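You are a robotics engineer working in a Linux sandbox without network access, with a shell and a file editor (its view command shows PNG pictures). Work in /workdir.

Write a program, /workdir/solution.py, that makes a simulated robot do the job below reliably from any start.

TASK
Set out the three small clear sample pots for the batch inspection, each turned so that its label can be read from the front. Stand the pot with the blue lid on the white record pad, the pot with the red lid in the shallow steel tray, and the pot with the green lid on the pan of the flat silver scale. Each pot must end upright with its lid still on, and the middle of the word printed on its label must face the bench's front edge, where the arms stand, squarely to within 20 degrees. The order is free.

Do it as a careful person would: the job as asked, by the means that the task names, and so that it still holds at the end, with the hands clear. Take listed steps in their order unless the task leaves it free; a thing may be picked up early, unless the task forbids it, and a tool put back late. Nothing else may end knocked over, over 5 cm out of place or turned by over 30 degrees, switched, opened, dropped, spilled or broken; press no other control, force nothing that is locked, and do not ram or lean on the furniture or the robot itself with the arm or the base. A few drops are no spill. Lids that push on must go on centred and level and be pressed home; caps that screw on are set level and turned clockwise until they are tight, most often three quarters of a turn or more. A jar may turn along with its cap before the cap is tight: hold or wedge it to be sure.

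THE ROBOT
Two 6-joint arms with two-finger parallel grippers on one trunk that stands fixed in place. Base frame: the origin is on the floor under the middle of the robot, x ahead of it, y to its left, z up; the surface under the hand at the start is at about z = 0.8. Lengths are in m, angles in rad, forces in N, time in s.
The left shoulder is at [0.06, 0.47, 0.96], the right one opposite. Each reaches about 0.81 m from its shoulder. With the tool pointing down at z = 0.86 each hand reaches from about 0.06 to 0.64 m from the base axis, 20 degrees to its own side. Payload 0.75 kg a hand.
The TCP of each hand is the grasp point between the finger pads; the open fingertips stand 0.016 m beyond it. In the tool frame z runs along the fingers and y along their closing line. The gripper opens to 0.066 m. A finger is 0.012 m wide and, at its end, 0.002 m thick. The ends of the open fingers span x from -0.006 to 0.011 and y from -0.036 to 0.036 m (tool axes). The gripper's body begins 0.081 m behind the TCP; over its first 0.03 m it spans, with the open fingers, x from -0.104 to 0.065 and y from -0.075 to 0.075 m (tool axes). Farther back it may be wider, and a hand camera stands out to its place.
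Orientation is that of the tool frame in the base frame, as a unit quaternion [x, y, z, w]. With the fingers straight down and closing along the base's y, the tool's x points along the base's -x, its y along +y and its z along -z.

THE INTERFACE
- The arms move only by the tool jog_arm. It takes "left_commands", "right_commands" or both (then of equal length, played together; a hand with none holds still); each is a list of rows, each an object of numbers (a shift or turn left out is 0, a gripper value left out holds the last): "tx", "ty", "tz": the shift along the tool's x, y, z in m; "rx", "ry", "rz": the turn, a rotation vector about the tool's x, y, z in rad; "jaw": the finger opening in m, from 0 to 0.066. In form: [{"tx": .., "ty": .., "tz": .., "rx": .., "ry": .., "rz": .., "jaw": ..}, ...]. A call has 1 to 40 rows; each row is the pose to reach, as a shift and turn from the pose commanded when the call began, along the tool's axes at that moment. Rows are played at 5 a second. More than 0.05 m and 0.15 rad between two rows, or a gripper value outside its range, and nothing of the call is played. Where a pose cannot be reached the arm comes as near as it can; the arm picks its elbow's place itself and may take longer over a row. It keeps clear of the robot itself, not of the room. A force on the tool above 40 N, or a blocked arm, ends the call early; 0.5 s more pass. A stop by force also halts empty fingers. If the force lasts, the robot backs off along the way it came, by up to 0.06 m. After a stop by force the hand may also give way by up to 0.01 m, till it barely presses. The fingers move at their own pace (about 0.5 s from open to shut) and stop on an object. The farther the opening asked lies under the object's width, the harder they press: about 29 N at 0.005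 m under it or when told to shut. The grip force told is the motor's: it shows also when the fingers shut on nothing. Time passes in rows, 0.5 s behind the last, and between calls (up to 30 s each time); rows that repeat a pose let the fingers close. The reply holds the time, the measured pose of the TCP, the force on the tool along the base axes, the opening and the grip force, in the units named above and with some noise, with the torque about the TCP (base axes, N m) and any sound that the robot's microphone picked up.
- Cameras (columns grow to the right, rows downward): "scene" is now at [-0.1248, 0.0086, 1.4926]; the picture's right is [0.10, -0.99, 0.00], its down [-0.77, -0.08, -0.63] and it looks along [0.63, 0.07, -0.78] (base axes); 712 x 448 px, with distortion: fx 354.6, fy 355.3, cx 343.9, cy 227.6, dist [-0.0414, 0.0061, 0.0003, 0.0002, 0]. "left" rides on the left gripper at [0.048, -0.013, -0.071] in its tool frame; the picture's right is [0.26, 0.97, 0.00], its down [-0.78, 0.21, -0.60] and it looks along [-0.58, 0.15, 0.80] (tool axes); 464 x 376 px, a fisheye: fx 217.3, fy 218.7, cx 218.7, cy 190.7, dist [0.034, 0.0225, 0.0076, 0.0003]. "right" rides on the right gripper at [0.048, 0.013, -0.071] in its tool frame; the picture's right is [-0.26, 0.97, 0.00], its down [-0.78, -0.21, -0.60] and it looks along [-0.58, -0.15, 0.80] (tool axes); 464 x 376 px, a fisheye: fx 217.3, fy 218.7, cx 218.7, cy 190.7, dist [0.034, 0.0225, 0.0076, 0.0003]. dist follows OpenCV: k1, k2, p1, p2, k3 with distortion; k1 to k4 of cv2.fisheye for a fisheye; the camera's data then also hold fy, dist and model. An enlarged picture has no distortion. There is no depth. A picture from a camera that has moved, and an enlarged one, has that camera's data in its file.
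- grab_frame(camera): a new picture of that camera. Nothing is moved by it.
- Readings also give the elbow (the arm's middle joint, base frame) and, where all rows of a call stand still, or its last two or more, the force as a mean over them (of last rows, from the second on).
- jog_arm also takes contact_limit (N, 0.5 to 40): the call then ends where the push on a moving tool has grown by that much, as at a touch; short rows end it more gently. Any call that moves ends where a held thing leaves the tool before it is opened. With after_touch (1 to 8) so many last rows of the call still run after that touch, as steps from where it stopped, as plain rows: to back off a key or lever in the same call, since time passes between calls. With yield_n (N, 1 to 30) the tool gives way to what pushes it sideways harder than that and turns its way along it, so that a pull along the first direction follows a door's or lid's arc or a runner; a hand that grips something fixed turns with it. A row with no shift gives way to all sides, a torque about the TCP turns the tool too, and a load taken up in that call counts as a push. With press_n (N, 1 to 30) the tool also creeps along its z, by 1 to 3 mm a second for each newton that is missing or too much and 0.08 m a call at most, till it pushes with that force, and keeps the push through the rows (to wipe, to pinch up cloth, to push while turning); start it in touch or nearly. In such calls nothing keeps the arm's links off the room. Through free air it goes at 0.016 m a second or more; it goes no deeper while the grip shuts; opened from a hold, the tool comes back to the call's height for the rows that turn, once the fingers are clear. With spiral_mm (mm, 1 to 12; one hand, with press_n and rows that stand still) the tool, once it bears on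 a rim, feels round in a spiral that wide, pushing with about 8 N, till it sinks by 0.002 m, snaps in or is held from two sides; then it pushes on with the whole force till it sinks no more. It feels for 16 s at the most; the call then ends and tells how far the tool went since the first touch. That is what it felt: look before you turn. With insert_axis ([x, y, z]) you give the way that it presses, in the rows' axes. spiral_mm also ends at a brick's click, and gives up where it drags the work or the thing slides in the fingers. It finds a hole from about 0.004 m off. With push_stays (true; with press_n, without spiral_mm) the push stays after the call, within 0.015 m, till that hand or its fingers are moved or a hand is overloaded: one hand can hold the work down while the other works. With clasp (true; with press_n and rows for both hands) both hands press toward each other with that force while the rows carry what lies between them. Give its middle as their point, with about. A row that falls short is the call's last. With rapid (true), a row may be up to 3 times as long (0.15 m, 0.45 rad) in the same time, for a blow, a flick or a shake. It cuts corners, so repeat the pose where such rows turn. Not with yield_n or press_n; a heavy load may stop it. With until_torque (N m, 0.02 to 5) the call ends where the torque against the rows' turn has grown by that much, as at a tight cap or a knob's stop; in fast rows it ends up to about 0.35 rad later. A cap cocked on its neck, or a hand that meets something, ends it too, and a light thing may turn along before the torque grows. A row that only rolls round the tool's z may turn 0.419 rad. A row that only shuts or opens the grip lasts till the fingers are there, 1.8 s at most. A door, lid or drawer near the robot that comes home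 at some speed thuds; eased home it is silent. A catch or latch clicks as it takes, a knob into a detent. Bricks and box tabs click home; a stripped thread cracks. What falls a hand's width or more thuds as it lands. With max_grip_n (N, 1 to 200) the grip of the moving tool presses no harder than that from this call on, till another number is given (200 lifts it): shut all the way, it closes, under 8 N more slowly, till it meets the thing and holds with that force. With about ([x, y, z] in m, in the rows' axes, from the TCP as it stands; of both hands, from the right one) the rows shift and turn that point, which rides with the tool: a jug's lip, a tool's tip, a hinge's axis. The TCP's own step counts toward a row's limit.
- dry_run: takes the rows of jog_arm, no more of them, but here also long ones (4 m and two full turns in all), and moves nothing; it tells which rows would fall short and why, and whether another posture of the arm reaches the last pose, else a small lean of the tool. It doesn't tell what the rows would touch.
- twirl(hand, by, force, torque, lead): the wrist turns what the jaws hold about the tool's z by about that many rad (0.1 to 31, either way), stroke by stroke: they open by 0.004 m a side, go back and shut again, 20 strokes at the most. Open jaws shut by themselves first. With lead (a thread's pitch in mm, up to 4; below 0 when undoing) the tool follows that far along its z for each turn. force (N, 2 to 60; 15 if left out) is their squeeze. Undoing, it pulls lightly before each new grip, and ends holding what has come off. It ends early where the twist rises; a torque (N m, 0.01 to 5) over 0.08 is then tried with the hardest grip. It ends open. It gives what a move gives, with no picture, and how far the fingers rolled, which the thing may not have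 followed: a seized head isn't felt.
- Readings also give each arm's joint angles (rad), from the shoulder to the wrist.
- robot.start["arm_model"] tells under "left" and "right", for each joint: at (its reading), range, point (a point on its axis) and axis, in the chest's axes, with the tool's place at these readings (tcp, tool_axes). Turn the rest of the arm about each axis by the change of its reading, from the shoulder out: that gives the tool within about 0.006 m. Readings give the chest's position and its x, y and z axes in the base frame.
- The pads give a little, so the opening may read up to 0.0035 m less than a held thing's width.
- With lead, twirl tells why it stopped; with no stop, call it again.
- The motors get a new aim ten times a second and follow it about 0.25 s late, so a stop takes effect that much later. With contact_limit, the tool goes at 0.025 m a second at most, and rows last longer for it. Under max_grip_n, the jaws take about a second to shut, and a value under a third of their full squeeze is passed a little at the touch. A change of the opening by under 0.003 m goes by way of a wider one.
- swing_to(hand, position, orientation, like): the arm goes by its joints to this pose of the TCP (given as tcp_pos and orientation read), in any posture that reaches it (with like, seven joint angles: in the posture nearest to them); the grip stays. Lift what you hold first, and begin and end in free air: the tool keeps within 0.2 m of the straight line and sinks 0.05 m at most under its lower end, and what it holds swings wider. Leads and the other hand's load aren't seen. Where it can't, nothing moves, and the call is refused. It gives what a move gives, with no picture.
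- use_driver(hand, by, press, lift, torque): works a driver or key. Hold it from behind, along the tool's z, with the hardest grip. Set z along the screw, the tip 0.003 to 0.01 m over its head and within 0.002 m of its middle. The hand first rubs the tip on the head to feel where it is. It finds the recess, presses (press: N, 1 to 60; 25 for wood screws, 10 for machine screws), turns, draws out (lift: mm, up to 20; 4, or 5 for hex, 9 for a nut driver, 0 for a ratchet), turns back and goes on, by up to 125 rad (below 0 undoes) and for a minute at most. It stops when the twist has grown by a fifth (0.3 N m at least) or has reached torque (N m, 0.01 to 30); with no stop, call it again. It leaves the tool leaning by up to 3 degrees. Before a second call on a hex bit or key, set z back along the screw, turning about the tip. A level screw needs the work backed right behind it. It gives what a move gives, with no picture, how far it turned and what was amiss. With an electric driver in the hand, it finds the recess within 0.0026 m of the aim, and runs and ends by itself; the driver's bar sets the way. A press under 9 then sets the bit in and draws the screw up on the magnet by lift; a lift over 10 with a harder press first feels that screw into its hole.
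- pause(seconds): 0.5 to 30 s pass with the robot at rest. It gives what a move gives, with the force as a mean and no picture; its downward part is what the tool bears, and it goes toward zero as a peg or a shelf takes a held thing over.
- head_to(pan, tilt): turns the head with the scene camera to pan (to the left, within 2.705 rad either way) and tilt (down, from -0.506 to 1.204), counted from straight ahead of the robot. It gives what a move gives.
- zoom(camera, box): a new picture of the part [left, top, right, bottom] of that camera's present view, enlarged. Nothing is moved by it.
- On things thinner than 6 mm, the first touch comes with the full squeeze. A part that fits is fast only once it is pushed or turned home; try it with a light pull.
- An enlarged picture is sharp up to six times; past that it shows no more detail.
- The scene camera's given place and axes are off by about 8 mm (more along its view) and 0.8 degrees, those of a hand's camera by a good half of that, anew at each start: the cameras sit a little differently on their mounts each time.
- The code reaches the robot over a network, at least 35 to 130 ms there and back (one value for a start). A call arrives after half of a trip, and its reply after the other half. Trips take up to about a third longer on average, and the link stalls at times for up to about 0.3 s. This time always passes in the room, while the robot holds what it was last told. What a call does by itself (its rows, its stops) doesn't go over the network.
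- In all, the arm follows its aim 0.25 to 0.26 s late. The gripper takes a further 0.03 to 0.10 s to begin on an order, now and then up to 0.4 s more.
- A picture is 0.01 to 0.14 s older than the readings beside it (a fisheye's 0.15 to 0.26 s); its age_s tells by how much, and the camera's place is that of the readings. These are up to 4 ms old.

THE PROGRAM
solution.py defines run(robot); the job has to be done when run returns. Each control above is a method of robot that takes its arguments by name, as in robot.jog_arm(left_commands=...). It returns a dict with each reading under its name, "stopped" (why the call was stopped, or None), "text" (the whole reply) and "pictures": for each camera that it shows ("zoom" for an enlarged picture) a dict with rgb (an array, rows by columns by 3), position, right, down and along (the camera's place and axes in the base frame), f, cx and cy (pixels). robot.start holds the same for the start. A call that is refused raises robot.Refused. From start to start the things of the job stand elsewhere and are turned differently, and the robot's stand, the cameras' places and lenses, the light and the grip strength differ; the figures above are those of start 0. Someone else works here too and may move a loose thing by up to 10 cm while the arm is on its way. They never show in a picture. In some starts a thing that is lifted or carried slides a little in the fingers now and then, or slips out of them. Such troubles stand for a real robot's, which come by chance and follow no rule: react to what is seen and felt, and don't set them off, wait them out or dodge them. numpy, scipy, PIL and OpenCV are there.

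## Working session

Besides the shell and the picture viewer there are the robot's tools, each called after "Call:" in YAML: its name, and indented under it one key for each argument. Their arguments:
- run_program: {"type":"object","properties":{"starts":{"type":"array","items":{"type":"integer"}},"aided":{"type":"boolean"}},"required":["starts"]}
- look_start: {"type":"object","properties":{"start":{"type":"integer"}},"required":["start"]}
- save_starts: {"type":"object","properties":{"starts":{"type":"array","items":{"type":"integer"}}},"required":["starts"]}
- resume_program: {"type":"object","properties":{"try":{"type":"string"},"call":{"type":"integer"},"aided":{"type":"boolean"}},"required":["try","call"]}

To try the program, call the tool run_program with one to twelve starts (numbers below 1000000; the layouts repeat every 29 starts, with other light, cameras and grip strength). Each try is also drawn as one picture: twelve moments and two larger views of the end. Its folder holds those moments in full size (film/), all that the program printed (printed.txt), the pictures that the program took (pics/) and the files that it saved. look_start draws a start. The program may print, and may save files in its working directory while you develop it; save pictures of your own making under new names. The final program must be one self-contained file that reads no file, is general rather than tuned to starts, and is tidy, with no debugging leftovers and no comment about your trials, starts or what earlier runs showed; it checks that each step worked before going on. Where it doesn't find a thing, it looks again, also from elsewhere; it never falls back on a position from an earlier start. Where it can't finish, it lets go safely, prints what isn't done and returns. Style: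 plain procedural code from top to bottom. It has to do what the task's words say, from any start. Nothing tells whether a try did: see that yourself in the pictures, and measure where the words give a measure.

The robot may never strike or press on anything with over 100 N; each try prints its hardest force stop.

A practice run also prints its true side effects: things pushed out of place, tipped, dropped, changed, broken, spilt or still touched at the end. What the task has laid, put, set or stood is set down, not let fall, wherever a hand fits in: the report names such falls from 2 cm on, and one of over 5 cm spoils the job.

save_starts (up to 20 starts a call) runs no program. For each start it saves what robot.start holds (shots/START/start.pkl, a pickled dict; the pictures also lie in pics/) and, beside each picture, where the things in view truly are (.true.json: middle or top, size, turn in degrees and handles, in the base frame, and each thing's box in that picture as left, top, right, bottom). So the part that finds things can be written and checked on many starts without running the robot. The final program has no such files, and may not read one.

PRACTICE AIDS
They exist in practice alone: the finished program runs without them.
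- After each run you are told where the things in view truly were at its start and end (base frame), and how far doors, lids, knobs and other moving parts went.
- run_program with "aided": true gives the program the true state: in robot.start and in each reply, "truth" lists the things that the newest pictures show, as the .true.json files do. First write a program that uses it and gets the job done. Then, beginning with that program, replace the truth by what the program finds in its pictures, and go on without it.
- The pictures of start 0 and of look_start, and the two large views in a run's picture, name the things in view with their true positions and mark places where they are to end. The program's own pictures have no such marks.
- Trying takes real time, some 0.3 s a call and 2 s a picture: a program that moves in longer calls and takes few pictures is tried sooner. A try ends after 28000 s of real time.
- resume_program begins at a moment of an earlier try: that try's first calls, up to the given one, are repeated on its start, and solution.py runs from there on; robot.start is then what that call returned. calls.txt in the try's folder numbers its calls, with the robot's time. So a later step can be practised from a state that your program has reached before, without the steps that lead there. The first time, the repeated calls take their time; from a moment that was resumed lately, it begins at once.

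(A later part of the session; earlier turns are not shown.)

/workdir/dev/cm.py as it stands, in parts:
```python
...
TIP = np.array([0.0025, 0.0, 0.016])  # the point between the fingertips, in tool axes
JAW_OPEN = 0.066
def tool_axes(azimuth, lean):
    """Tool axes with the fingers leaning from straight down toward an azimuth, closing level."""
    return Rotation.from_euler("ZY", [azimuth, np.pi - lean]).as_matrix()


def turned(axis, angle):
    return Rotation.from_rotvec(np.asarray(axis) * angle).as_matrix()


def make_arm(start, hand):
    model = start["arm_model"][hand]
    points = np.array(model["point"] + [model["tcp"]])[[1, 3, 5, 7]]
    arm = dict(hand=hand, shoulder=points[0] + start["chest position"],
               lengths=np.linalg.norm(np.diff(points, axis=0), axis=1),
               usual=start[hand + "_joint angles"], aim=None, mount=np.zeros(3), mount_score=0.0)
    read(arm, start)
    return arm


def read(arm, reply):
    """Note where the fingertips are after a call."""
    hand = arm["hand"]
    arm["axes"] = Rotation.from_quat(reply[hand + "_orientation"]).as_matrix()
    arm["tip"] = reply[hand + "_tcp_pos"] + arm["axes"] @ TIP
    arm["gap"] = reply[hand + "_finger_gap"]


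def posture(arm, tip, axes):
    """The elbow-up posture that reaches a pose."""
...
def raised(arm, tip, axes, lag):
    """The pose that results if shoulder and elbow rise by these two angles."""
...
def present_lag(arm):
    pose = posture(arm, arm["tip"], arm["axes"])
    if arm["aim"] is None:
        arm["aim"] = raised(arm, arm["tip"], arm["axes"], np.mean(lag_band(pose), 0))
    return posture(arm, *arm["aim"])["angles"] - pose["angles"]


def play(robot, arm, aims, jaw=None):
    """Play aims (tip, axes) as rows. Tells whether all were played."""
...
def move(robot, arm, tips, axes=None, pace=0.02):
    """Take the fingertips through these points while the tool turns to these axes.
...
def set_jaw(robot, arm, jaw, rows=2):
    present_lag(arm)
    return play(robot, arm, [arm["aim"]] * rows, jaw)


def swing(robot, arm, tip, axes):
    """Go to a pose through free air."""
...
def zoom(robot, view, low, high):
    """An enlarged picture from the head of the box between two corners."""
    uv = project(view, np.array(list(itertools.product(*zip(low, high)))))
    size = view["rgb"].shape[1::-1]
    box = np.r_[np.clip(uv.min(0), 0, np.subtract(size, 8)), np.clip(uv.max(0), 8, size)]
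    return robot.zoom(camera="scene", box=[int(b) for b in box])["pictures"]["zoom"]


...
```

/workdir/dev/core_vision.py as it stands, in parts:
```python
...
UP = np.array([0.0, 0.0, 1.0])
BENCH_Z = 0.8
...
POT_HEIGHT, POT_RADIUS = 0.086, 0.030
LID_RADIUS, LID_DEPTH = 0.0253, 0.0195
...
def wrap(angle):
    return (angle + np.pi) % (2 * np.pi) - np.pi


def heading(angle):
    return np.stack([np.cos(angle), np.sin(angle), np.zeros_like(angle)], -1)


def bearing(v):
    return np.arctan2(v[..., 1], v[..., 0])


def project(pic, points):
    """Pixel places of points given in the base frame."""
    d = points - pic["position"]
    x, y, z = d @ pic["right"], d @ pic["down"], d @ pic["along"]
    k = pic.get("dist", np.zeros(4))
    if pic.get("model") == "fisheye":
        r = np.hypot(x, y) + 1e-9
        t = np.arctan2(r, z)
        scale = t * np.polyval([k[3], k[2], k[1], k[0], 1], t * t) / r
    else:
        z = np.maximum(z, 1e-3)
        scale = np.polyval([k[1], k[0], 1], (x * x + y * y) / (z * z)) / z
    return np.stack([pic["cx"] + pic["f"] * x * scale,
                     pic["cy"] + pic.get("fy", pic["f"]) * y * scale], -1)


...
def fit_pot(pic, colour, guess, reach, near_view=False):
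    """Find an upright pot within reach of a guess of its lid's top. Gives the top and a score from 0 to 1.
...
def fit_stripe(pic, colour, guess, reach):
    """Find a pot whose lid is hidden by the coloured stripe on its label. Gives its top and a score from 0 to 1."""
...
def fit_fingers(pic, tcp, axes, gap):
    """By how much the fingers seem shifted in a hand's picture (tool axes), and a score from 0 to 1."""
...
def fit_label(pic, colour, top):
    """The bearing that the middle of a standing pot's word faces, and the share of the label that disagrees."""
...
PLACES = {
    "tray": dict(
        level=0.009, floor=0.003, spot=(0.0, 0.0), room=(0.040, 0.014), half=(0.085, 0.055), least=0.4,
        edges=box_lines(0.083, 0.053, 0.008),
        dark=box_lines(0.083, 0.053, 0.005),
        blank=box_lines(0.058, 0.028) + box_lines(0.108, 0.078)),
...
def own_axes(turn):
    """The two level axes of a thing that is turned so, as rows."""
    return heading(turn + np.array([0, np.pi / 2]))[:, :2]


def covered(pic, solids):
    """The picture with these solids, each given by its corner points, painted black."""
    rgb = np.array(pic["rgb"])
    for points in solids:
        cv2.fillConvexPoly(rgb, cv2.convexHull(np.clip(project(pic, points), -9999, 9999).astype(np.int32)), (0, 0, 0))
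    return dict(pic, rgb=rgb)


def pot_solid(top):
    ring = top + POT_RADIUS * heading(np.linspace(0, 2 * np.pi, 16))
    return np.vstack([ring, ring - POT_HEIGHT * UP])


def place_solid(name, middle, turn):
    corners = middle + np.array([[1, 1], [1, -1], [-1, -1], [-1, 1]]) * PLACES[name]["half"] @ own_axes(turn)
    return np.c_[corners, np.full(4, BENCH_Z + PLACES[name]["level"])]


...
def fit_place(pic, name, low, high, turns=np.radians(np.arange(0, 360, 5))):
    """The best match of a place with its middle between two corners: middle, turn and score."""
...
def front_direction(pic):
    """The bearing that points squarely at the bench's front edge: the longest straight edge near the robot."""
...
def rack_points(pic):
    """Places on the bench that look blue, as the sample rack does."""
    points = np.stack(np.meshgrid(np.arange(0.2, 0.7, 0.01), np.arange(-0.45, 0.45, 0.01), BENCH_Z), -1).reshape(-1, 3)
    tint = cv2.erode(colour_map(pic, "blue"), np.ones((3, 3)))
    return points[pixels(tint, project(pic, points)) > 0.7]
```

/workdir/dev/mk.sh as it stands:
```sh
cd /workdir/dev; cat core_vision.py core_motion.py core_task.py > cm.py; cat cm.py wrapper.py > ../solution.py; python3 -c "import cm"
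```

```bash
cd /workdir/dev; cat > core_task.py <<'E'


# ---------------------------------------------------------------- looking round

GOALS = {"blue": "pad", "red": "tray", "green": "scale"}
WORK_LOW, WORK_HIGH = np.array([0.18, -0.48]), np.array([0.72, 0.48])
HEAD_POSES = [(0.0, 0.87), (0.35, 1.0), (-0.35, 1.0), (0.0, 0.75)]
LID_SEEN, STRIPE_SEEN, LABEL_READ = 0.42, 0.2, 0.2
SQUARE_ENOUGH = np.radians(10)


def zoom(robot, view, low, high, height):
    """An enlarged picture from the head of the bench between two corners, up to this height over it."""
    corners = itertools.product(*zip(np.r_[low, BENCH_Z], np.r_[high, BENCH_Z + height]))
    uv = project(view, np.array(list(corners)))
    size = view["rgb"].shape[1::-1]
    start = np.clip(uv.min(0), 0, np.subtract(size, 20))
    box = np.r_[start, np.clip(uv.max(0), start + 20, size)]
    return robot.zoom(camera="scene", box=[int(b) for b in box])["pictures"]["zoom"]


def inside_place(name, place, point):
    """Where a point lies in a place's own axes."""
    return own_axes(place[1]) @ (point[:2] - place[0])


def pot_spot(name, place):
    """The middle of the lid's top of a pot that stands where it should."""
    middle, turn = place
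    return np.r_[middle + PLACES[name]["spot"] @ own_axes(turn), BENCH_Z + PLACES[name]["floor"] + POT_HEIGHT]


def follow_place(robot, view, name, place, solids):
    """Find a place (middle, turn) again in a close view, also if it has been moved. None if it is not there."""
    for _ in range(3):
        middle, turn = place
        pic = covered(zoom(robot, view, middle - 0.15, middle + 0.15, 0.0), solids)
        kept = fit_place(pic, name, middle - 0.005, middle + 0.005, turn + np.radians(np.arange(-4, 4.1, 2)))
        moved = fit_place(pic, name, middle - 0.11, middle + 0.11)
        best = moved if moved[2] > 1.2 * kept[2] else kept
        place = best[:2]
        if np.abs(place[0] - middle).max() < 0.02:
            return place if best[2] >= PLACES[name]["least"] else None
    return None


def find_place(robot, view, wide, name, solids):
    """Search the whole bench for a place; each likely match is checked in a close view."""
    passed_over = []
    for _ in range(3):
        likely = fit_place(covered(wide, solids + passed_over), name, WORK_LOW, WORK_HIGH - [0.08, 0])[:2]
        place = follow_place(robot, view, name, likely, solids)
        if place:
            return place
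        passed_over.append(place_solid(name, *likely))
    return None


def inspect_pot(robot, view, colour, top, places):
    """A close look at a pot: the top of its lid and the bearing of its word. None if no upright pot is there."""
    eye = view["position"]
    for name, place in places.items():
        level = BENCH_Z + PLACES[name]["floor"] + POT_HEIGHT
        there = eye + (top - eye) * (level - eye[2]) / (top[2] - eye[2])
        if (np.abs(inside_place(name, place, there)) < np.add(PLACES[name]["half"], 0.005)).all():
            top = there
            break
    pic = zoom(robot, view, top[:2] - 0.04, top[:2] + 0.04, top[2] - BENCH_Z)
    top, score = fit_pot(pic, colour, top, 0.012)
    word, wrong = fit_label(pic, colour, top)
    return dict(top=top, word=word, readable=wrong < LABEL_READ) if score >= LID_SEEN else None


def look_round(robot, pan, tilt, places_before):
    """All that the head sees of the job from one pose."""
    robot.head_to(pan=pan, tilt=tilt)
    view = robot.grab_frame(camera="scene")["pictures"]["scene"]
    wide = zoom(robot, view, WORK_LOW, WORK_HIGH, 0.05)
    middle = np.r_[(WORK_LOW + WORK_HIGH) / 2, BENCH_Z + POT_HEIGHT]
    lids = {colour: fit_pot(wide, colour, middle, 0.45) for colour in GOALS}
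    lids = {colour: top for colour, (top, score) in lids.items() if score >= LID_SEEN}
    solids = [pot_solid(top) for top in lids.values()]
    rack = rack_points(covered(wide, solids))
    places = {}
    for name in PLACES:
        place = name in places_before and follow_place(robot, view, name, places_before[name], solids)
        place = place or find_place(robot, view, wide, name, solids)
        if place:
            places[name] = place
            solids.append(place_solid(name, *place))
    pots = {colour: inspect_pot(robot, view, colour, top, places) for colour, top in lids.items()}
    return dict(view=view, front=front_direction(wide), rack=rack, places=places,
                pots={colour: pot for colour, pot in pots.items() if pot})


def survey(robot, places_before):
    """Look round; if something is missing, look again with the head turned."""
    for pan, tilt in HEAD_POSES:
        scene = look_round(robot, pan, tilt, places_before)
        if len(scene["pots"]) == len(GOALS) and len(scene["places"]) == len(PLACES):
            break
    return scene


def fault(scene, colour):
    """What is still wrong with this pot, or None."""
    name = GOALS[colour]
    pot, place = scene["pots"].get(colour), scene["places"].get(name)
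    if not pot:
        return "is not seen standing upright"
    if not place:
        return f"has no place: the {name} is not seen"
    if (np.abs(inside_place(name, place, pot["top"]) - PLACES[name]["spot"]) > PLACES[name]["room"]).any():
        return f"does not stand well on the {name}"
    if not pot["readable"] or abs(wrap(pot["word"] - scene["front"])) > SQUARE_ENOUGH:
        return "does not show its word to the front"
    return None


# ---------------------------------------------------------------- planning

GRIP_DEPTH = 0.0155  # of the fingertips under the lid's top
CARRY = 0.036  # of a carried pot over the bench: above every rim, yet no great height to fall from
HOVER = 0.055
# The hand as balls (x, y, z, radius) in tool axes: fingers, finger rail and camera.
HAND_BALLS = np.array([(x, side * y, z, r) for side in (-1, 1) for x, y, z, r in (
    (0.002, 0.034, 0.012, 0.006), (0.0, 0.040, -0.012, 0.012), (0.0, 0.048, -0.045, 0.020),
    (0.0, 0.055, -0.095, 0.030), (0.0, 0.020, -0.095, 0.030), (0.048, 0.013, -0.071, 0.014))])


def reach_span(arm, tip, axes):
    """How far the wrist is from the shoulder in this pose; infinite if the arm cannot take it well."""
    pose = posture(arm, tip, axes)
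    fine = 0.2 < pose["span"] < 0.592 and 0.35 < pose["bend"] < 2.0 and pose["twist"] < 1.9 and abs(pose["roll"]) < 2.7
    return pose["span"] if fine else np.inf


def clearance(tip, axes, tops, radius):
    """The least distance of the hand and the pot in it from upright cylinders with these tops."""
    if not len(tops):
        return np.inf
    balls = np.vstack([np.c_[tip + (HAND_BALLS[:, :3] - TIP) @ axes.T, HAND_BALLS[:, 3]], np.r_[tip[:2], BENCH_Z, POT_RADIUS]])
    apart = balls[:, None, :3] - tops
    beside, above = np.hypot(apart[..., 0], apart[..., 1]) - radius, apart[..., 2]
    return (np.hypot(np.maximum(beside, 0), np.maximum(above, 0)) - balls[:, 3:]).min()


def plan_route(arm, scene, colour, source, target, first, last, worst=np.inf):
    """A low way for the fingertips and the held pot round the other things: its cost and its one corner."""
    others = np.array([pot["top"] for other, pot in scene["pots"].items() if other != colour])
    rack = scene["rack"] + 0.07 * UP
    turn = Rotation.from_matrix(last @ first.T).as_rotvec()
    middle = (source + target) / 2
    detours = [middle + far * heading(angle) for far in (0.05, 0.1, 0.16) for angle in np.radians(np.arange(0, 360, 45))]
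    best = (worst, None)
    for corner in [middle] + [corner for corner in detours if 0.22 < corner[0] < max(source[0], target[0]) + 0.02]:
        covered_so_far = np.cumsum([0, np.linalg.norm(corner - source) + 1e-9, np.linalg.norm(target - corner) + 1e-9])
        cost = 3 * (covered_so_far[-1] - np.linalg.norm(target - source))
        shares = np.linspace(0, 1, 15)
        if cost >= best[0]:
            continue
        for share in shares:
            tip = np.array([np.interp(share * covered_so_far[-1], covered_so_far, c) for c in zip(source, corner, target)])
            axes = turned(turn, share) @ first
            room = clearance(tip, axes, others, POT_RADIUS)
            cost += 20 * max(0.025 - room, 0) + 10 * max(0.015 - clearance(tip, axes, rack, 0.0), 0)
            if room < 0.002 or cost >= best[0] or reach_span(arm, tip + CARRY * UP, axes) == np.inf:
                break
        else:
            best = (cost, corner)
    return best


def plan_transfer(arms, scene, colour):
    """Choose the hand and its axes at both ends, so that one grip gives the pot as much of its turn as it can."""
    pot = scene["pots"][colour]
    source = pot["top"] - GRIP_DEPTH * UP
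    target = pot_spot(GOALS[colour], scene["places"][GOALS[colour]]) - GRIP_DEPTH * UP
    turn = wrap(scene["front"] - pot["word"])
    grips = []
    for arm, lean, aside in itertools.product(arms, np.radians(np.arange(10, 56, 5)), np.radians(np.arange(-120, 121, 15))):
        azimuth = bearing(source - arm["shoulder"]) + aside
        first = tool_axes(azimuth, lean)
        at_source = max(reach_span(arm, source + rise * UP, first) for rise in (0, HOVER))
        for share in (1, 0.66, 0.33, 0) if at_source < np.inf else ():
            last = tool_axes(azimuth + share * turn, lean)
            span = max(at_source, *(reach_span(arm, target + rise * UP, last) for rise in (0, HOVER)))
            left_over = (1 - share) * abs(turn)
            cost = abs(lean - 0.3) + 0.15 * aside ** 2 + 8 * max(0, span - 0.555) + left_over + 3 * (share < 1)
            grips.append((cost, arm, first, last))
    best = dict(cost=np.inf)
    for cost, arm, first, last in sorted(grips, key=lambda grip: grip[0]):
        if cost >= best["cost"]:
            break
        extra, corner = plan_route(arm, scene, colour, source, target, first, last, best["cost"] - cost)
        if corner is not None:
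            best = dict(cost=cost + extra, colour=colour, arm=arm, first=first, last=last, source=source, corner=corner, target=target)
    return best if best["cost"] < np.inf else None


# ---------------------------------------------------------------- handling

TRIES = 6


def back_off(axes, height):
    """The shift backward along the fingers that raises them by about this much."""
    return -axes[:, 2] * height / max(-axes[2, 2], 0.6)


def holding(arm):
    return 0.01 < arm["gap"] < 0.06


def hand_look(robot, arm, colour, guess, reach):
    """The top of a lid as the hand's camera sees it, or None. Open fingers in the picture correct the camera's place."""
    pic = dict(robot.grab_frame(camera=arm["hand"])["pictures"][arm["hand"]])
    if arm["gap"] > 0.06:
        shift, score = fit_fingers(pic, arm["tip"] - arm["axes"] @ TIP, arm["axes"], arm["gap"])
        if score > arm["mount_score"]:
            arm["mount"], arm["mount_score"] = shift, score
    pic["position"] = pic["position"] - arm["axes"] @ arm["mount"]
    top, score = fit_pot(pic, colour, guess, reach, near_view=True)
    return top if score >= LID_SEEN else None


def lid_in_hand(robot, arm, colour):
    """From the fingertips to the top of the lid that they hold, or None if they hold none."""
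    top = hand_look(robot, arm, colour, arm["tip"] + 0.6 * GRIP_DEPTH * UP, 0.016) if holding(arm) else None
    return None if top is None else top - arm["tip"]


def grip_lid(robot, plan, leeway):
    """Bring the fingers round the lid by the hand's camera and shut them. Tells whether they hold it."""
    arm, axes, colour = plan["arm"], plan["first"], plan["colour"]
    hover = plan["source"] + back_off(axes, HOVER)
    if not (swing(robot, arm, hover + [-0.03, 0, 0.08], axes) and move(robot, arm, [hover], axes)):
        return False
    expected = plan["source"] + GRIP_DEPTH * UP
    top = hand_look(robot, arm, colour, expected, 0.12)
    if top is None or np.linalg.norm(top - expected) > leeway:
        return False
    for height, tolerance in ((HOVER, 0.02), (GRIP_DEPTH + 0.01, 0.004), (0.0, 0.0025)):
        for _ in range(3):
            want = top - GRIP_DEPTH * UP + back_off(axes, height)
            if np.abs(want - arm["tip"]).max() < tolerance:
                break
            if not move(robot, arm, [want], axes, pace=0.012):
                return False
            before, top = top, hand_look(robot, arm, colour, top, 0.02)
            if top is None or np.linalg.norm(top - before) > 0.015:
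                return False
    if np.linalg.norm(top - GRIP_DEPTH * UP - arm["tip"]) > 0.007:
        return False
    return set_jaw(robot, arm, 0.0, 5) and abs(arm["gap"] - 2 * LID_RADIUS) < 0.005


def touch_down(robot, arm, expected_z):
    """Lower the held pot in small steps till the bench bears the hand, which shows in the shoulder's lag."""
    if arm["tip"][2] > expected_z + 0.012:
        move(robot, arm, [np.r_[arm["tip"][:2], expected_z + 0.008]], pace=0.01)
    for _ in range(20):
        if not holding(arm) or present_lag(arm)[0] < -0.005:
            break
        play(robot, arm, [(arm["aim"][0] - 0.004 * UP, arm["aim"][1])] * 2)


def let_go(robot, arm):
    """Take the pressure off a pot that stands, open the fingers and draw them back."""
    present_lag(arm)
    play(robot, arm, [raised(arm, arm["tip"], arm["axes"], np.array([0.008, 0.004]))] * 2)
    set_jaw(robot, arm, JAW_OPEN, 4)
    move(robot, arm, [arm["tip"] + back_off(arm["axes"], HOVER)], pace=0.012)


def clear_away(robot, arm):
    """Set down whatever the hand still holds and park it, open, beside the work."""
    parked = np.r_[arm["shoulder"][:2] + [0.19, 0], BENCH_Z + 0.27]
    if holding(arm):
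        touch_down(robot, arm, arm["tip"][2])
        if holding(arm):
            let_go(robot, arm)
    if np.linalg.norm(arm["tip"] - parked) > 0.05:
        if arm["tip"][2] < BENCH_Z + 0.19:
            move(robot, arm, [arm["tip"] + back_off(arm["axes"], 0.03), np.r_[arm["tip"][:2], BENCH_Z + 0.2]], pace=0.03)
        try:
            swing(robot, arm, parked, tool_axes(0, 0))
        except robot.Refused:
            move(robot, arm, [parked], tool_axes(0, 0))
    if arm["gap"] < 0.06:
        set_jaw(robot, arm, JAW_OPEN, 4)


def line_up(robot, scene, plan, shift):
    """Bring the held pot over its spot, seeing both from the head; shift leads from the arm's figures to the head's.

    Gives the height of the fingertips at which the pot should touch down, or None.
    """
    arm, colour, view = plan["arm"], plan["colour"], scene["view"]
    name = GOALS[colour]
    others = [pot_solid(pot["top"]) for other, pot in scene["pots"].items() if other != colour]
    for _ in range(5):
        lid = lid_in_hand(robot, arm, colour)
        if lid is None:
            return None
        top = arm["tip"] + lid + shift
        pic = zoom(robot, view, top[:2] - 0.08, top[:2] + 0.08, top[2] - BENCH_Z)
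        seen, score = fit_stripe(pic, colour, top, 0.06)
        if score >= STRIPE_SEEN:
            shift, top = shift + seen - top, seen
        place = follow_place(robot, view, name, scene["places"][name], others + [pot_solid(top)])
        if not place:
            return None
        scene["places"][name] = place
        miss = pot_spot(name, place) - top
        if np.linalg.norm(miss[:2]) < 0.006:
            return arm["tip"][2] + miss[2]
        here = top - lid - CARRY * UP
        there = np.r_[here[:2] + miss[:2], here[2]]
        corner = plan_route(arm, scene, colour, here, there, plan["last"], plan["last"])[1]
        if corner is None:
            return None
        height = BENCH_Z + POT_HEIGHT + CARRY - lid[2] - shift[2]
        if not move(robot, arm, [np.r_[point[:2] - shift[:2], height] for point in (corner, there)], plan["last"], pace=0.012):
            return None
    return None


def transfer(robot, scene, plan, tries):
    """Take one pot to its place. After any surprise it is stood down safely and left for the next look round."""
    arm, colour = plan["arm"], plan["colour"]
    if not grip_lid(robot, plan, leeway=0.04 + 0.03 * tries):
        return
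    gripped, picked = lid_in_hand(robot, arm, colour), arm["tip"]
    if gripped is None:
        return
    shift = scene["pots"][colour]["top"] - (picked + gripped)
    level = BENCH_Z + POT_HEIGHT + CARRY - shift[2]
    if not move(robot, arm, [np.r_[picked[:2], level - gripped[2]]], pace=0.012):
        return
    lid = lid_in_hand(robot, arm, colour)
    if lid is None or lid[2] < 0.5 * GRIP_DEPTH:
        return
    start, corner, end = (np.r_[point[:2] - shift[:2] - lid[:2], level - lid[2]]
                          for point in (plan["source"], plan["corner"], plan["target"]))
    if move(robot, arm, [start, corner, end], plan["last"]):
        for second_time in (False, True):
            expected_z = line_up(robot, scene, plan, shift)
            if expected_z is None:
                break
            over = arm["tip"]
            touch_down(robot, arm, expected_z)
            if not holding(arm):
                return
            if second_time or arm["tip"][2] < expected_z + 0.012:
                let_go(robot, arm)
                return
            move(robot, arm, [over], pace=0.012)
    if holding(arm):
        move(robot, arm, [corner, start], plan["first"])


def run(robot):
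    arms = [make_arm(robot.start, hand) for hand in ("left", "right")]
    tries = dict.fromkeys(GOALS, 0)
    places = {}
    while True:
        for arm in arms:
            clear_away(robot, arm)
        scene = survey(robot, places)
        places = scene["places"]
        to_do = [colour for colour in GOALS if fault(scene, colour) and tries[colour] < TRIES
                 and colour in scene["pots"] and GOALS[colour] in places]
        plan = next(filter(None, (plan_transfer(arms, scene, colour) for colour in to_do)), None)
        if not plan:
            break
        try:
            transfer(robot, scene, plan, tries[plan["colour"]])
        except robot.Refused as refusal:
            print(f"A move with the {plan['colour']} pot was refused: {refusal}")
        tries[plan["colour"]] += 1
    for colour in GOALS:
        if fault(scene, colour):
            print(f"Not done: the pot with the {colour} lid {fault(scene, colour)}.")
E
cat > wrapper.py <<'E'


# ======== development wrapper (not part of the final program) ========
import pickle as _pickle, builtins as _b, traceback as _tb
_LINES = []
_LOG = []
_ARMS = {}
def _say(*a):
    _LINES.append("[%d] " % len(_LOG) + " ".join(map(str, a)))
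def print(*a):
    _say("PRINT", *a); _b.print(*a)
def _f(v):
    if isinstance(v, np.ndarray): return "[" + " ".join("%.0f" % (1000 * x) for x in v.ravel()) + "]"
    if isinstance(v, (float, np.floating)): return "%.3f" % v
    if isinstance(v, tuple): return "(" + " ".join(map(_f, v)) + ")"
    return str(v)
def _watch(name, show):
    f = globals()[name]
    def g(*a, **k):
        r = f(*a, **k)
        s = show(r, *a, **k)
        if s: _say(name, s)
        return r
    globals()[name] = g
_watch("fit_pot", lambda r, pic, colour, guess, reach, near_view=False: "%s %s %s%s" % (colour, "near" if near_view else "", _f(r), ""))
_watch("fit_label", lambda r, pic, colour, top: "%s %.1f %.3f" % (colour, np.degrees(wrap(r[0] - np.pi)), r[1]))
_watch("fit_stripe", lambda r, pic, colour, guess, reach: "%s off %s" % (_f(r), _f(r[0] - guess)))
_watch("fit_place", lambda r, pic, name, low, high, *t: "%s range %.0f %s %.0f %.2f" % (name, 500 * (high - low)[0], _f(r[0]), np.degrees(r[1]), r[2]))
_watch("fit_fingers", lambda r, *a: _f(r))
_watch("lid_in_hand", lambda r, robot, arm, colour: "%s gap %.4f" % (_f(r), arm["gap"]))
_watch("grip_lid", lambda r, robot, plan, leeway: "%s gap %.4f" % (r, plan["arm"]["gap"]))
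_watch("touch_down", lambda r, robot, arm, z: "at %.1f mm, lag %s gap %.4f" % (1000 * (arm["tip"][2] - z), _f(present_lag(arm)), arm["gap"]))
_watch("line_up", lambda r, *a: _f(r))
_watch("survey", lambda r, *a: " | ".join("%s: %s" % (c, fault(r, c)) for c in GOALS))
_watch("plan_transfer", lambda r, arms, scene, colour: colour + " " + ("None" if not r else "%s cost %.2f az %.0f -> %.0f lean %.0f detour %s" % (r["arm"]["hand"], r["cost"], np.degrees(bearing(r["first"][:, 2])), np.degrees(bearing(r["last"][:, 2])), np.degrees(np.arccos(-r["first"][2, 2])), _f(r["corner"] - (r["source"] + r["target"]) / 2))))
class _Proxy:
    def __init__(self, robot):
        self._r = robot; self.start = robot.start; self.Refused = robot.Refused
    def __getattr__(self, name):
        f = getattr(self._r, name)
        def call(**kw):
            r = f(**kw)
            rec = {k: v for k, v in r.items() if k != "pictures"}
            rec["pictures"] = {c: {k: v for k, v in p.items() if k != "rgb"} for c, p in (r.get("pictures") or {}).items()}
            _LOG.append((name, kw, rec))
            if r.get("stopped"): _say("STOPPED", name, r["stopped"])
            for line in r["text"].split("\n"):
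                if "sound" in line.lower() or "heard" in line.lower(): _say("SOUND", line)
            return r
        return call
_run = run
def run(robot):
    try:
        _run(_Proxy(robot))
    except Exception:
        _b.print(_tb.format_exc()); _LINES.append(_tb.format_exc())
    finally:
        _pickle.dump(_LOG, open("log.pkl", "wb")); open("trace.txt", "w").write("\n".join(_LINES) + "\n")
        _b.print("transfers:", sum("plan_transfer" in l for l in _LINES))
E
sh mk.sh; grep -n "least" core_vision.py
```

```text
223:        level=0.009, floor=0.003, spot=(0.0, 0.0), room=(0.040, 0.014), half=(0.085, 0.055), least=0.4,
228:        level=0.017, floor=0.018, spot=(0.0, 0.018), room=(0.030, 0.030), half=(0.085, 0.110), least=0.3,
233:        level=0.007, floor=0.008, spot=(0.0, 0.0), room=(0.035, 0.016), half=(0.074, 0.0525), least=0.25,
```

Call:
run_program:
  starts: [4,5]
  aided: true

```text
start 4: the program ran to its end; ended at 166 s after 122 calls; force stops 0; side effects: none; picture: runs/008_start4/film.png
truly, at the start (base frame, m): retain pot middle [0.48, 0.15, 0.841], turned -35.0 degrees; batch record pad middle [0.329, 0.192, 0.804], turned -14.0 degrees; reject pot middle [0.52, -0.04, 0.841], turned -145.0 degrees; steel tray middle [0.385, -0.065, 0.809], turned 103.0 degrees; quality sample pot middle [0.575, -0.157, 0.841], turned -35.0 degrees; check scale pan top [0.388, -0.26, 0.818], turned -90.0 degrees; blue pot lid middle [0.48, 0.15, 0.879], turned -35.0 degrees; check scale middle [0.37, -0.26, 0.809], turned -90.0 degrees; check scale tare button middle [0.284, -0.315, 0.819], slid to -0.0 (shut 0.0, open 0.002); red pot lid middle [0.52, -0.04, 0.879], turned -145.0 degrees; green pot lid middle [0.575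, -0.157, 0.879], turned -35.0 degrees; green capped syringe middle [0.575, 0.17, 0.837], turned -90.0 degrees; grey capped syringe middle [0.575, 0.195, 0.837], turned -90.0 degrees; blue sample rack middle [0.575, 0.22, 0.817], turned -90.0 degrees; syringe middle [0.733, 0.152, 0.884], turned -90.0 degrees; syringe middle [0.743, 0.135, 0.884], turned -90.0 degrees
truly, at the end (base frame, m): retain pot middle [0.33, 0.189, 0.849], turned -92.0 degrees; batch record pad middle [0.329, 0.192, 0.804], turned -14.0 degrees; reject pot middle [0.378, -0.061, 0.845], turned -90.0 degrees; steel tray middle [0.385, -0.065, 0.809], turned 103.0 degrees; quality sample pot middle [0.391, -0.26, 0.859], turned -91.0 degrees; check scale pan top [0.388, -0.26, 0.818], turned -90.0 degrees; row lifter switch middle [0.312, -0.695, 0.888], turned to 45.0 degrees (shut -45.0, open 45.0); check scale tare button middle [0.284, -0.315, 0.819], slid to -0.0 (shut 0.0, open 0.002); green pot lid middle [0.391, -0.26, 0.897], turned -91.0 degrees; red emergency stop button middle [0.407, -0.695, 0.907], slid to 0.0 (shut 0.0, open 0.007); blue pot lid middle [0.33, 0.189, 0.887], turned -92.0 degrees; check scale middle [0.37, -0.26, 0.809], turned -90.0 degrees; nest stops switch middle [0.312, -0.785, 0.888], turned to -45.0 degrees (shut -45.0, open 45.0); pre-inked stamp middle [0.435, 0.67, 0.833], turned -84.0 degrees; green start button middle [0.53, 0.618, 0.86], slid to -0.0 (shut 0.0, open 0.004); blue reset button middle [0.405, -0.785, 0.885], slid to -0.0 (shut 0.0, open 0.004)
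truly, parts that move: check scale tare button slides from 0 (shut) to 2 (open) mm: -0 at the start, -0 to -0 on the way, -0 at the end; green start button slides from 0 (shut) to 4 (open) mm: -0 at the start, -0 to -0 on the way, -0 at the end; row lifter switch turns from -45 (shut) to 45 (open) degrees: 45 at the start, 45 to 45 on the way, 45 at the end; red emergency stop button slides from 0 (shut) to 7 (open) mm: 0 at the start, 0 to 0 on the way, 0 at the end; nest stops switch turns from -45 (shut) to 45 (open) degrees: -45 at the start, -45 to -45 on the way, -45 at the end; blue reset button slides from 0 (shut) to 4 (open) mm: -0 at the start, -0 to -0 on the way, -0 at the end; leak tester lid turns from 0 (shut) to 105 (open) degrees: -0 at the start, -0 to -0 on the way, -0 at the end
transfers: 3

start 5: the program ran to its end; ended at 172 s after 132 calls; force stops 0; side effects: none; picture: runs/008_start5/film.png
truly, at the start (base frame, m): retain pot middle [0.48, 0.15, 0.841], turned -35.0 degrees; batch record pad middle [0.338, 0.173, 0.804], turned -53.0 degrees; reject pot middle [0.52, -0.04, 0.841], turned -145.0 degrees; steel tray middle [0.36, -0.096, 0.809], turned -174.0 degrees; quality sample pot middle [0.575, -0.157, 0.841], turned -35.0 degrees; check scale pan top [0.388, -0.26, 0.818], turned -90.0 degrees; blue pot lid middle [0.48, 0.15, 0.879], turned -35.0 degrees; check scale middle [0.37, -0.26, 0.809], turned -90.0 degrees; red pot lid middle [0.52, -0.04, 0.879], turned -145.0 degrees; check scale tare button middle [0.284, -0.315, 0.819], slid to -0.0 (shut 0.0, open 0.002); green pot lid middle [0.575, -0.157, 0.879], turned -35.0 degrees; green capped syringe middle [0.575, 0.17, 0.837], turned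 -90.0 degrees; grey capped syringe middle [0.575, 0.195, 0.837], turned -90.0 degrees; blue sample rack middle [0.575, 0.22, 0.817], turned -90.0 degrees; syringe middle [0.733, -0.226, 0.884], turned -90.0 degrees; syringe middle [0.733, 0.083, 0.884], turned -90.0 degrees
truly, at the end (base frame, m): retain pot middle [0.338, 0.17, 0.849], turned -89.0 degrees; batch record pad middle [0.338, 0.173, 0.804], turned -53.0 degrees; reject pot middle [0.357, -0.093, 0.845], turned -92.0 degrees; steel tray middle [0.36, -0.096, 0.809], turned -174.0 degrees; quality sample pot middle [0.388, -0.254, 0.859], turned -90.0 degrees; check scale pan top [0.388, -0.26, 0.818], turned -90.0 degrees; check scale tare button middle [0.284, -0.315, 0.819], slid to -0.0 (shut 0.0, open 0.002); row lifter switch middle [0.312, -0.695, 0.888], turned to 45.0 degrees (shut -45.0, open 45.0); green pot lid middle [0.388, -0.254, 0.897], turned -90.0 degrees; red emergency stop button middle [0.407, -0.695, 0.907], slid to 0.0 (shut 0.0, open 0.007); check scale middle [0.37, -0.26, 0.809], turned -90.0 degrees; blue pot lid middle [0.338, 0.17, 0.887], turned -89.0 degrees; nest stops switch middle [0.312, -0.785, 0.888], turned to -45.0 degrees (shut -45.0, open 45.0); pre-inked stamp middle [0.435, 0.67, 0.833], turned -84.0 degrees; green start button middle [0.53, 0.618, 0.86], slid to -0.0 (shut 0.0, open 0.004); blue reset button middle [0.405, -0.785, 0.885], slid to -0.0 (shut 0.0, open 0.004)
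truly, parts that move: check scale tare button slides from 0 (shut) to 2 (open) mm: -0 at the start, -0 to -0 on the way, -0 at the end; green start button slides from 0 (shut) to 4 (open) mm: -0 at the start, -0 to -0 on the way, -0 at the end; leak tester lid turns from 0 (shut) to 105 (open) degrees: -0 at the start, -0 to -0 on the way, -0 at the end; row lifter switch turns from -45 (shut) to 45 (open) degrees: 45 at the start, 45 to 45 on the way, 45 at the end; red emergency stop button slides from 0 (shut) to 7 (open) mm: 0 at the start, 0 to 0 on the way, 0 at the end; nest stops switch turns from -45 (shut) to 45 (open) degrees: -45 at the start, -45 to -45 on the way, -45 at the end; blue reset button slides from 0 (shut) to 4 (open) mm: -0 at the start, -0 to -0 on the way, -0 at the end
transfers: 3
```

```bash
cd /workdir; grep -v fit_fingers runs/008_start4/trace.txt | cut -c1-110 | head -95
```

```text
[5] fit_pot blue  ([477 143 886] 0.781)
[5] fit_pot red  ([518 -46 886] 0.935)
[5] fit_pot green  ([572 -163 886] 0.975)
[5] fit_place tray range 230 [380 -70] 105 0.64
[6] fit_place tray range 5 [380 -70] 103 0.70
[6] fit_place tray range 110 [380 -70] 105 0.70
[6] fit_place scale range 230 [368 -265] 270 0.59
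[7] fit_place scale range 5 [368 -265] 270 0.61
[7] fit_place scale range 110 [368 -265] 270 0.61
[7] fit_place pad range 230 [328 185] 345 0.54
[8] fit_place pad range 5 [328 185] 345 0.55
[8] fit_place pad range 110 [328 185] 345 0.55
[9] fit_pot blue  ([476 142 886] 0.639)
[9] fit_label blue 55.5 0.000
[10] fit_pot red  ([515 -46 886] 0.945)
[10] fit_label red -54.5 0.010
[11] fit_pot green  ([570 -162 886] 0.829)
[11] fit_label green 55.5 0.026
[11] survey blue: does not stand well on the pad | red: does not stand well on the tray | green: does not stan
[11] plan_transfer blue left cost 0.04 az -38 -> -94 lean 15 detour [0 0 0]
[14] fit_pot blue near ([479 148 886] 0.920)
[16] fit_pot blue near ([480 148 887] 0.888)
[18] fit_pot blue near ([480 148 886] 0.878)
[19] grip_lid True gap 0.0496
[20] fit_pot blue near ([481 148 886] 0.839)
[20] lid_in_hand [-1 1 16] gap 0.0496
[22] fit_pot blue near ([483 147 923] 0.873)
[22] lid_in_hand [-1 1 16] gap 0.0496
[24] fit_pot blue near ([334 192 910] 0.904)
[24] lid_in_hand [0 1 3] gap 0.0496
[25] fit_stripe ([334 188 909] 0.619) off [5 2 0]
[26] fit_place pad range 5 [328 185] 345 0.50
[26] fit_place pad range 110 [328 185] 345 0.50
[28] fit_pot blue near ([327 190 923] 0.899)
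[28] lid_in_hand [-0 1 3] gap 0.0496
[29] fit_stripe ([327 186 923] 0.584) off [0 0 0]
[30] fit_place pad range 5 [328 185] 345 0.50
[30] fit_place pad range 110 [328 185] 345 0.50
[30] line_up 0.891
[35] touch_down at -0.1 mm, lag [-9 -12] gap 0.0491
[43] fit_pot blue  ([335 185 886] 0.995)
[43] fit_pot red  ([518 -46 886] 0.934)
[43] fit_pot green  ([572 -163 886] 0.978)
[44] fit_place tray range 5 [380 -70] 103 0.70
[44] fit_place tray range 110 [380 -70] 105 0.70
[45] fit_place scale range 5 [368 -265] 270 0.61
[45] fit_place scale range 110 [368 -265] 270 0.61
[46] fit_place pad range 5 [328 185] 345 0.47
[46] fit_place pad range 110 [328 185] 345 0.47
[47] fit_pot blue  ([328 182 894] 0.734)
[47] fit_label blue -3.5 0.000
[48] fit_pot red  ([515 -46 886] 0.943)
[48] fit_label red -54.5 0.007
[49] fit_pot green  ([570 -163 886] 0.829)
[49] fit_label green 55.0 0.031
[49] survey blue: None | red: does not stand well on the tray | green: does not stand well on the scale
[49] plan_transfer red right cost 0.15 az 43 -> 97 lean 25 detour [0 0 0]
[52] fit_pot red near ([518 -38 890] 0.987)
[54] fit_pot red near ([518 -37 889] 0.984)
[56] fit_pot red near ([518 -37 888] 0.965)
[57] grip_lid True gap 0.0495
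[58] fit_pot red near ([520 -37 888] 0.859)
[58] lid_in_hand [-1 0 15] gap 0.0495
[60] fit_pot red near ([522 -36 924] 0.879)
[60] lid_in_hand [-0 0 15] gap 0.0495
[62] fit_pot red near ([385 -63 924] 0.890)
[62] lid_in_hand [-1 -1 14] gap 0.0495
[63] fit_stripe ([386 -69 921] 0.687) off [6 3 0]
[64] fit_place tray range 5 [380 -70] 103 0.64
[64] fit_place tray range 110 [380 -70] 105 0.63
[66] fit_pot red near ([378 -65 924] 0.876)
[66] lid_in_hand [-1 -1 14] gap 0.0495
[67] fit_stripe ([379 -71 921] 0.573) off [0 0 0]
[68] fit_place tray range 5 [380 -70] 103 0.64
[68] fit_place tray range 110 [380 -70] 105 0.63
[68] line_up 0.877
[74] touch_down at -2.1 mm, lag [-9 -12] gap 0.0495
[82] fit_pot blue  ([335 185 886] 0.994)
[82] fit_pot red  ([380 -67 886] 0.937)
[82] fit_pot green  ([572 -163 886] 0.977)
[83] fit_place tray range 5 [380 -70] 103 0.64
[83] fit_place tray range 110 [380 -70] 105 0.64
[84] fit_place scale range 5 [368 -265] 270 0.61
[84] fit_place scale range 110 [368 -265] 270 0.61
[85] fit_place pad range 5 [328 185] 345 0.47
[85] fit_place pad range 110 [328 185] 345 0.47
[86] fit_pot blue  ([328 182 894] 0.773)
[86] fit_label blue -3.5 0.000
[87] fit_pot red  ([377 -67 889] 0.917)
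[87] fit_label red -1.0 0.000
[88] fit_pot green  ([570 -163 886] 0.827)
[88] fit_label green 55.0 0.031
[88] survey blue: None | red: None | green: does not stand well on the scale
[88] plan_transfer green right cost 0.05 az 31 -> -24 lean 20 detour [0 0 0]
[91] fit_pot green near ([575 -155 888] 0.967)
```

View /workdir/runs/008_start4/film.png

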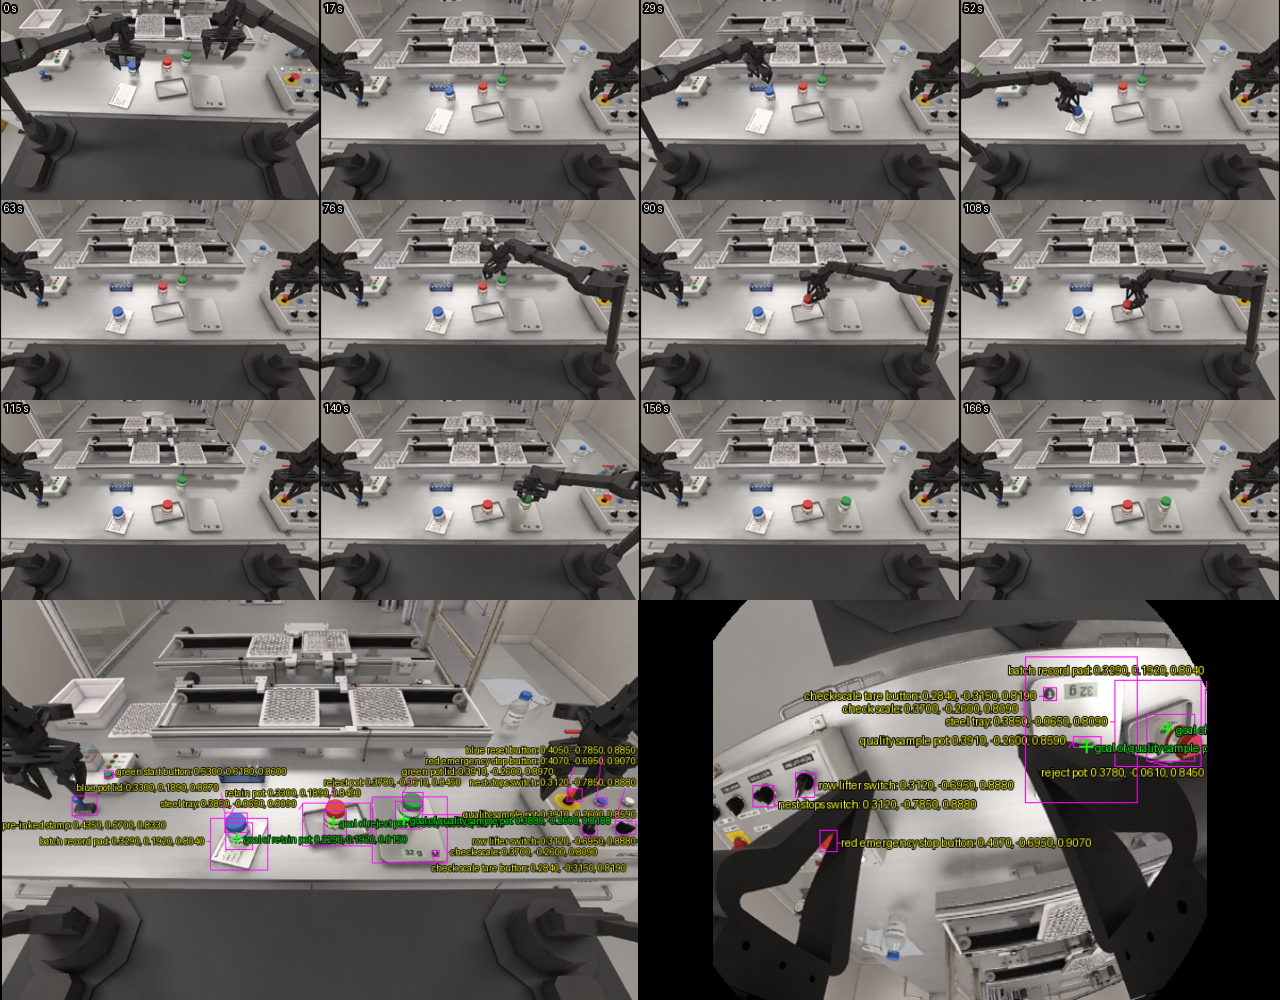

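```bash
cd /workdir/dev; cat > rep.py <<'E'
"""compact report of a dev run: notable events only"""
import sys,re,glob,pickle,numpy as np
for d in sys.argv[1:]:
    L=open(d+'/trace.txt').read().split('\n'); o=[]
    lo={}
    for l in L:
        w=l.split()
        if len(w)<2: continue
        if w[1]=='plan_transfer': o.append('\n   %s %s %s L%s'%(w[0],w[2],w[3],w[w.index('lean')+1] if 'lean' in w else '')+('' if 'detour [0 0 0]' in l.replace('-0','0') else ' detour'+l.split('detour')[-1]))
        elif w[1]=='lid_in_hand': o.append('None(gap %s)'%w[-1] if w[2]=='None' else w[4].strip(']'))
        elif w[1]=='grip_lid' and w[2]!='True': o.append('GRIPFAIL '+w[-1])
        elif w[1]=='touch_down': o.append('down%+.0f'%float(w[3]))
        elif w[1]=='line_up' and w[2]=='None': o.append('LINEUP-None')
        elif w[1] in('STOPPED','SOUND','PRINT'): o.append(l[:150])
        elif w[1]=='fit_stripe': lo['stripe']=min(lo.get('stripe',9),float(w[5].strip(')')))
        elif w[1]=='fit_place' and w[4]=='5': lo[w[2]]=min(lo.get(w[2],9),float(w[-1]))
        elif w[1]=='fit_pot': k='near' if 'near' in l else 'lid'; lo[k]=min(lo.get(k,9),float(w[-1].strip(')')))
        elif w[1]=='fit_label': lo['-label']=max(lo.get('-label',0),float(w[-1]))
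        elif 'Traceback' in l or 'Error' in l: o.append(l)
    print(d.split('/')[-1],' '.join('%s %.2f'%kv for kv in lo.items()),' '.join(o))
E
python3 rep.py ../runs/008*
```

```text
008_start4 lid 0.64 tray 0.64 scale 0.58 pad 0.47 -label 0.03 near 0.84 stripe 0.57 
   [11] blue left L15 16 16 3 3 down-0 
   [49] red right L25 15 15 14 14 down-2 
   [88] green right L20 16 17 16 down-1
008_start5 lid 0.67 tray 0.53 scale 0.55 pad 0.46 -label 0.02 near 0.66 stripe 0.65 
   [12] blue left L15 17 18 17 17 down-3 
   [52] red right L30 16 15 15 16 down-0 
   [94] green right L20 16 17 16 16 down+5
```

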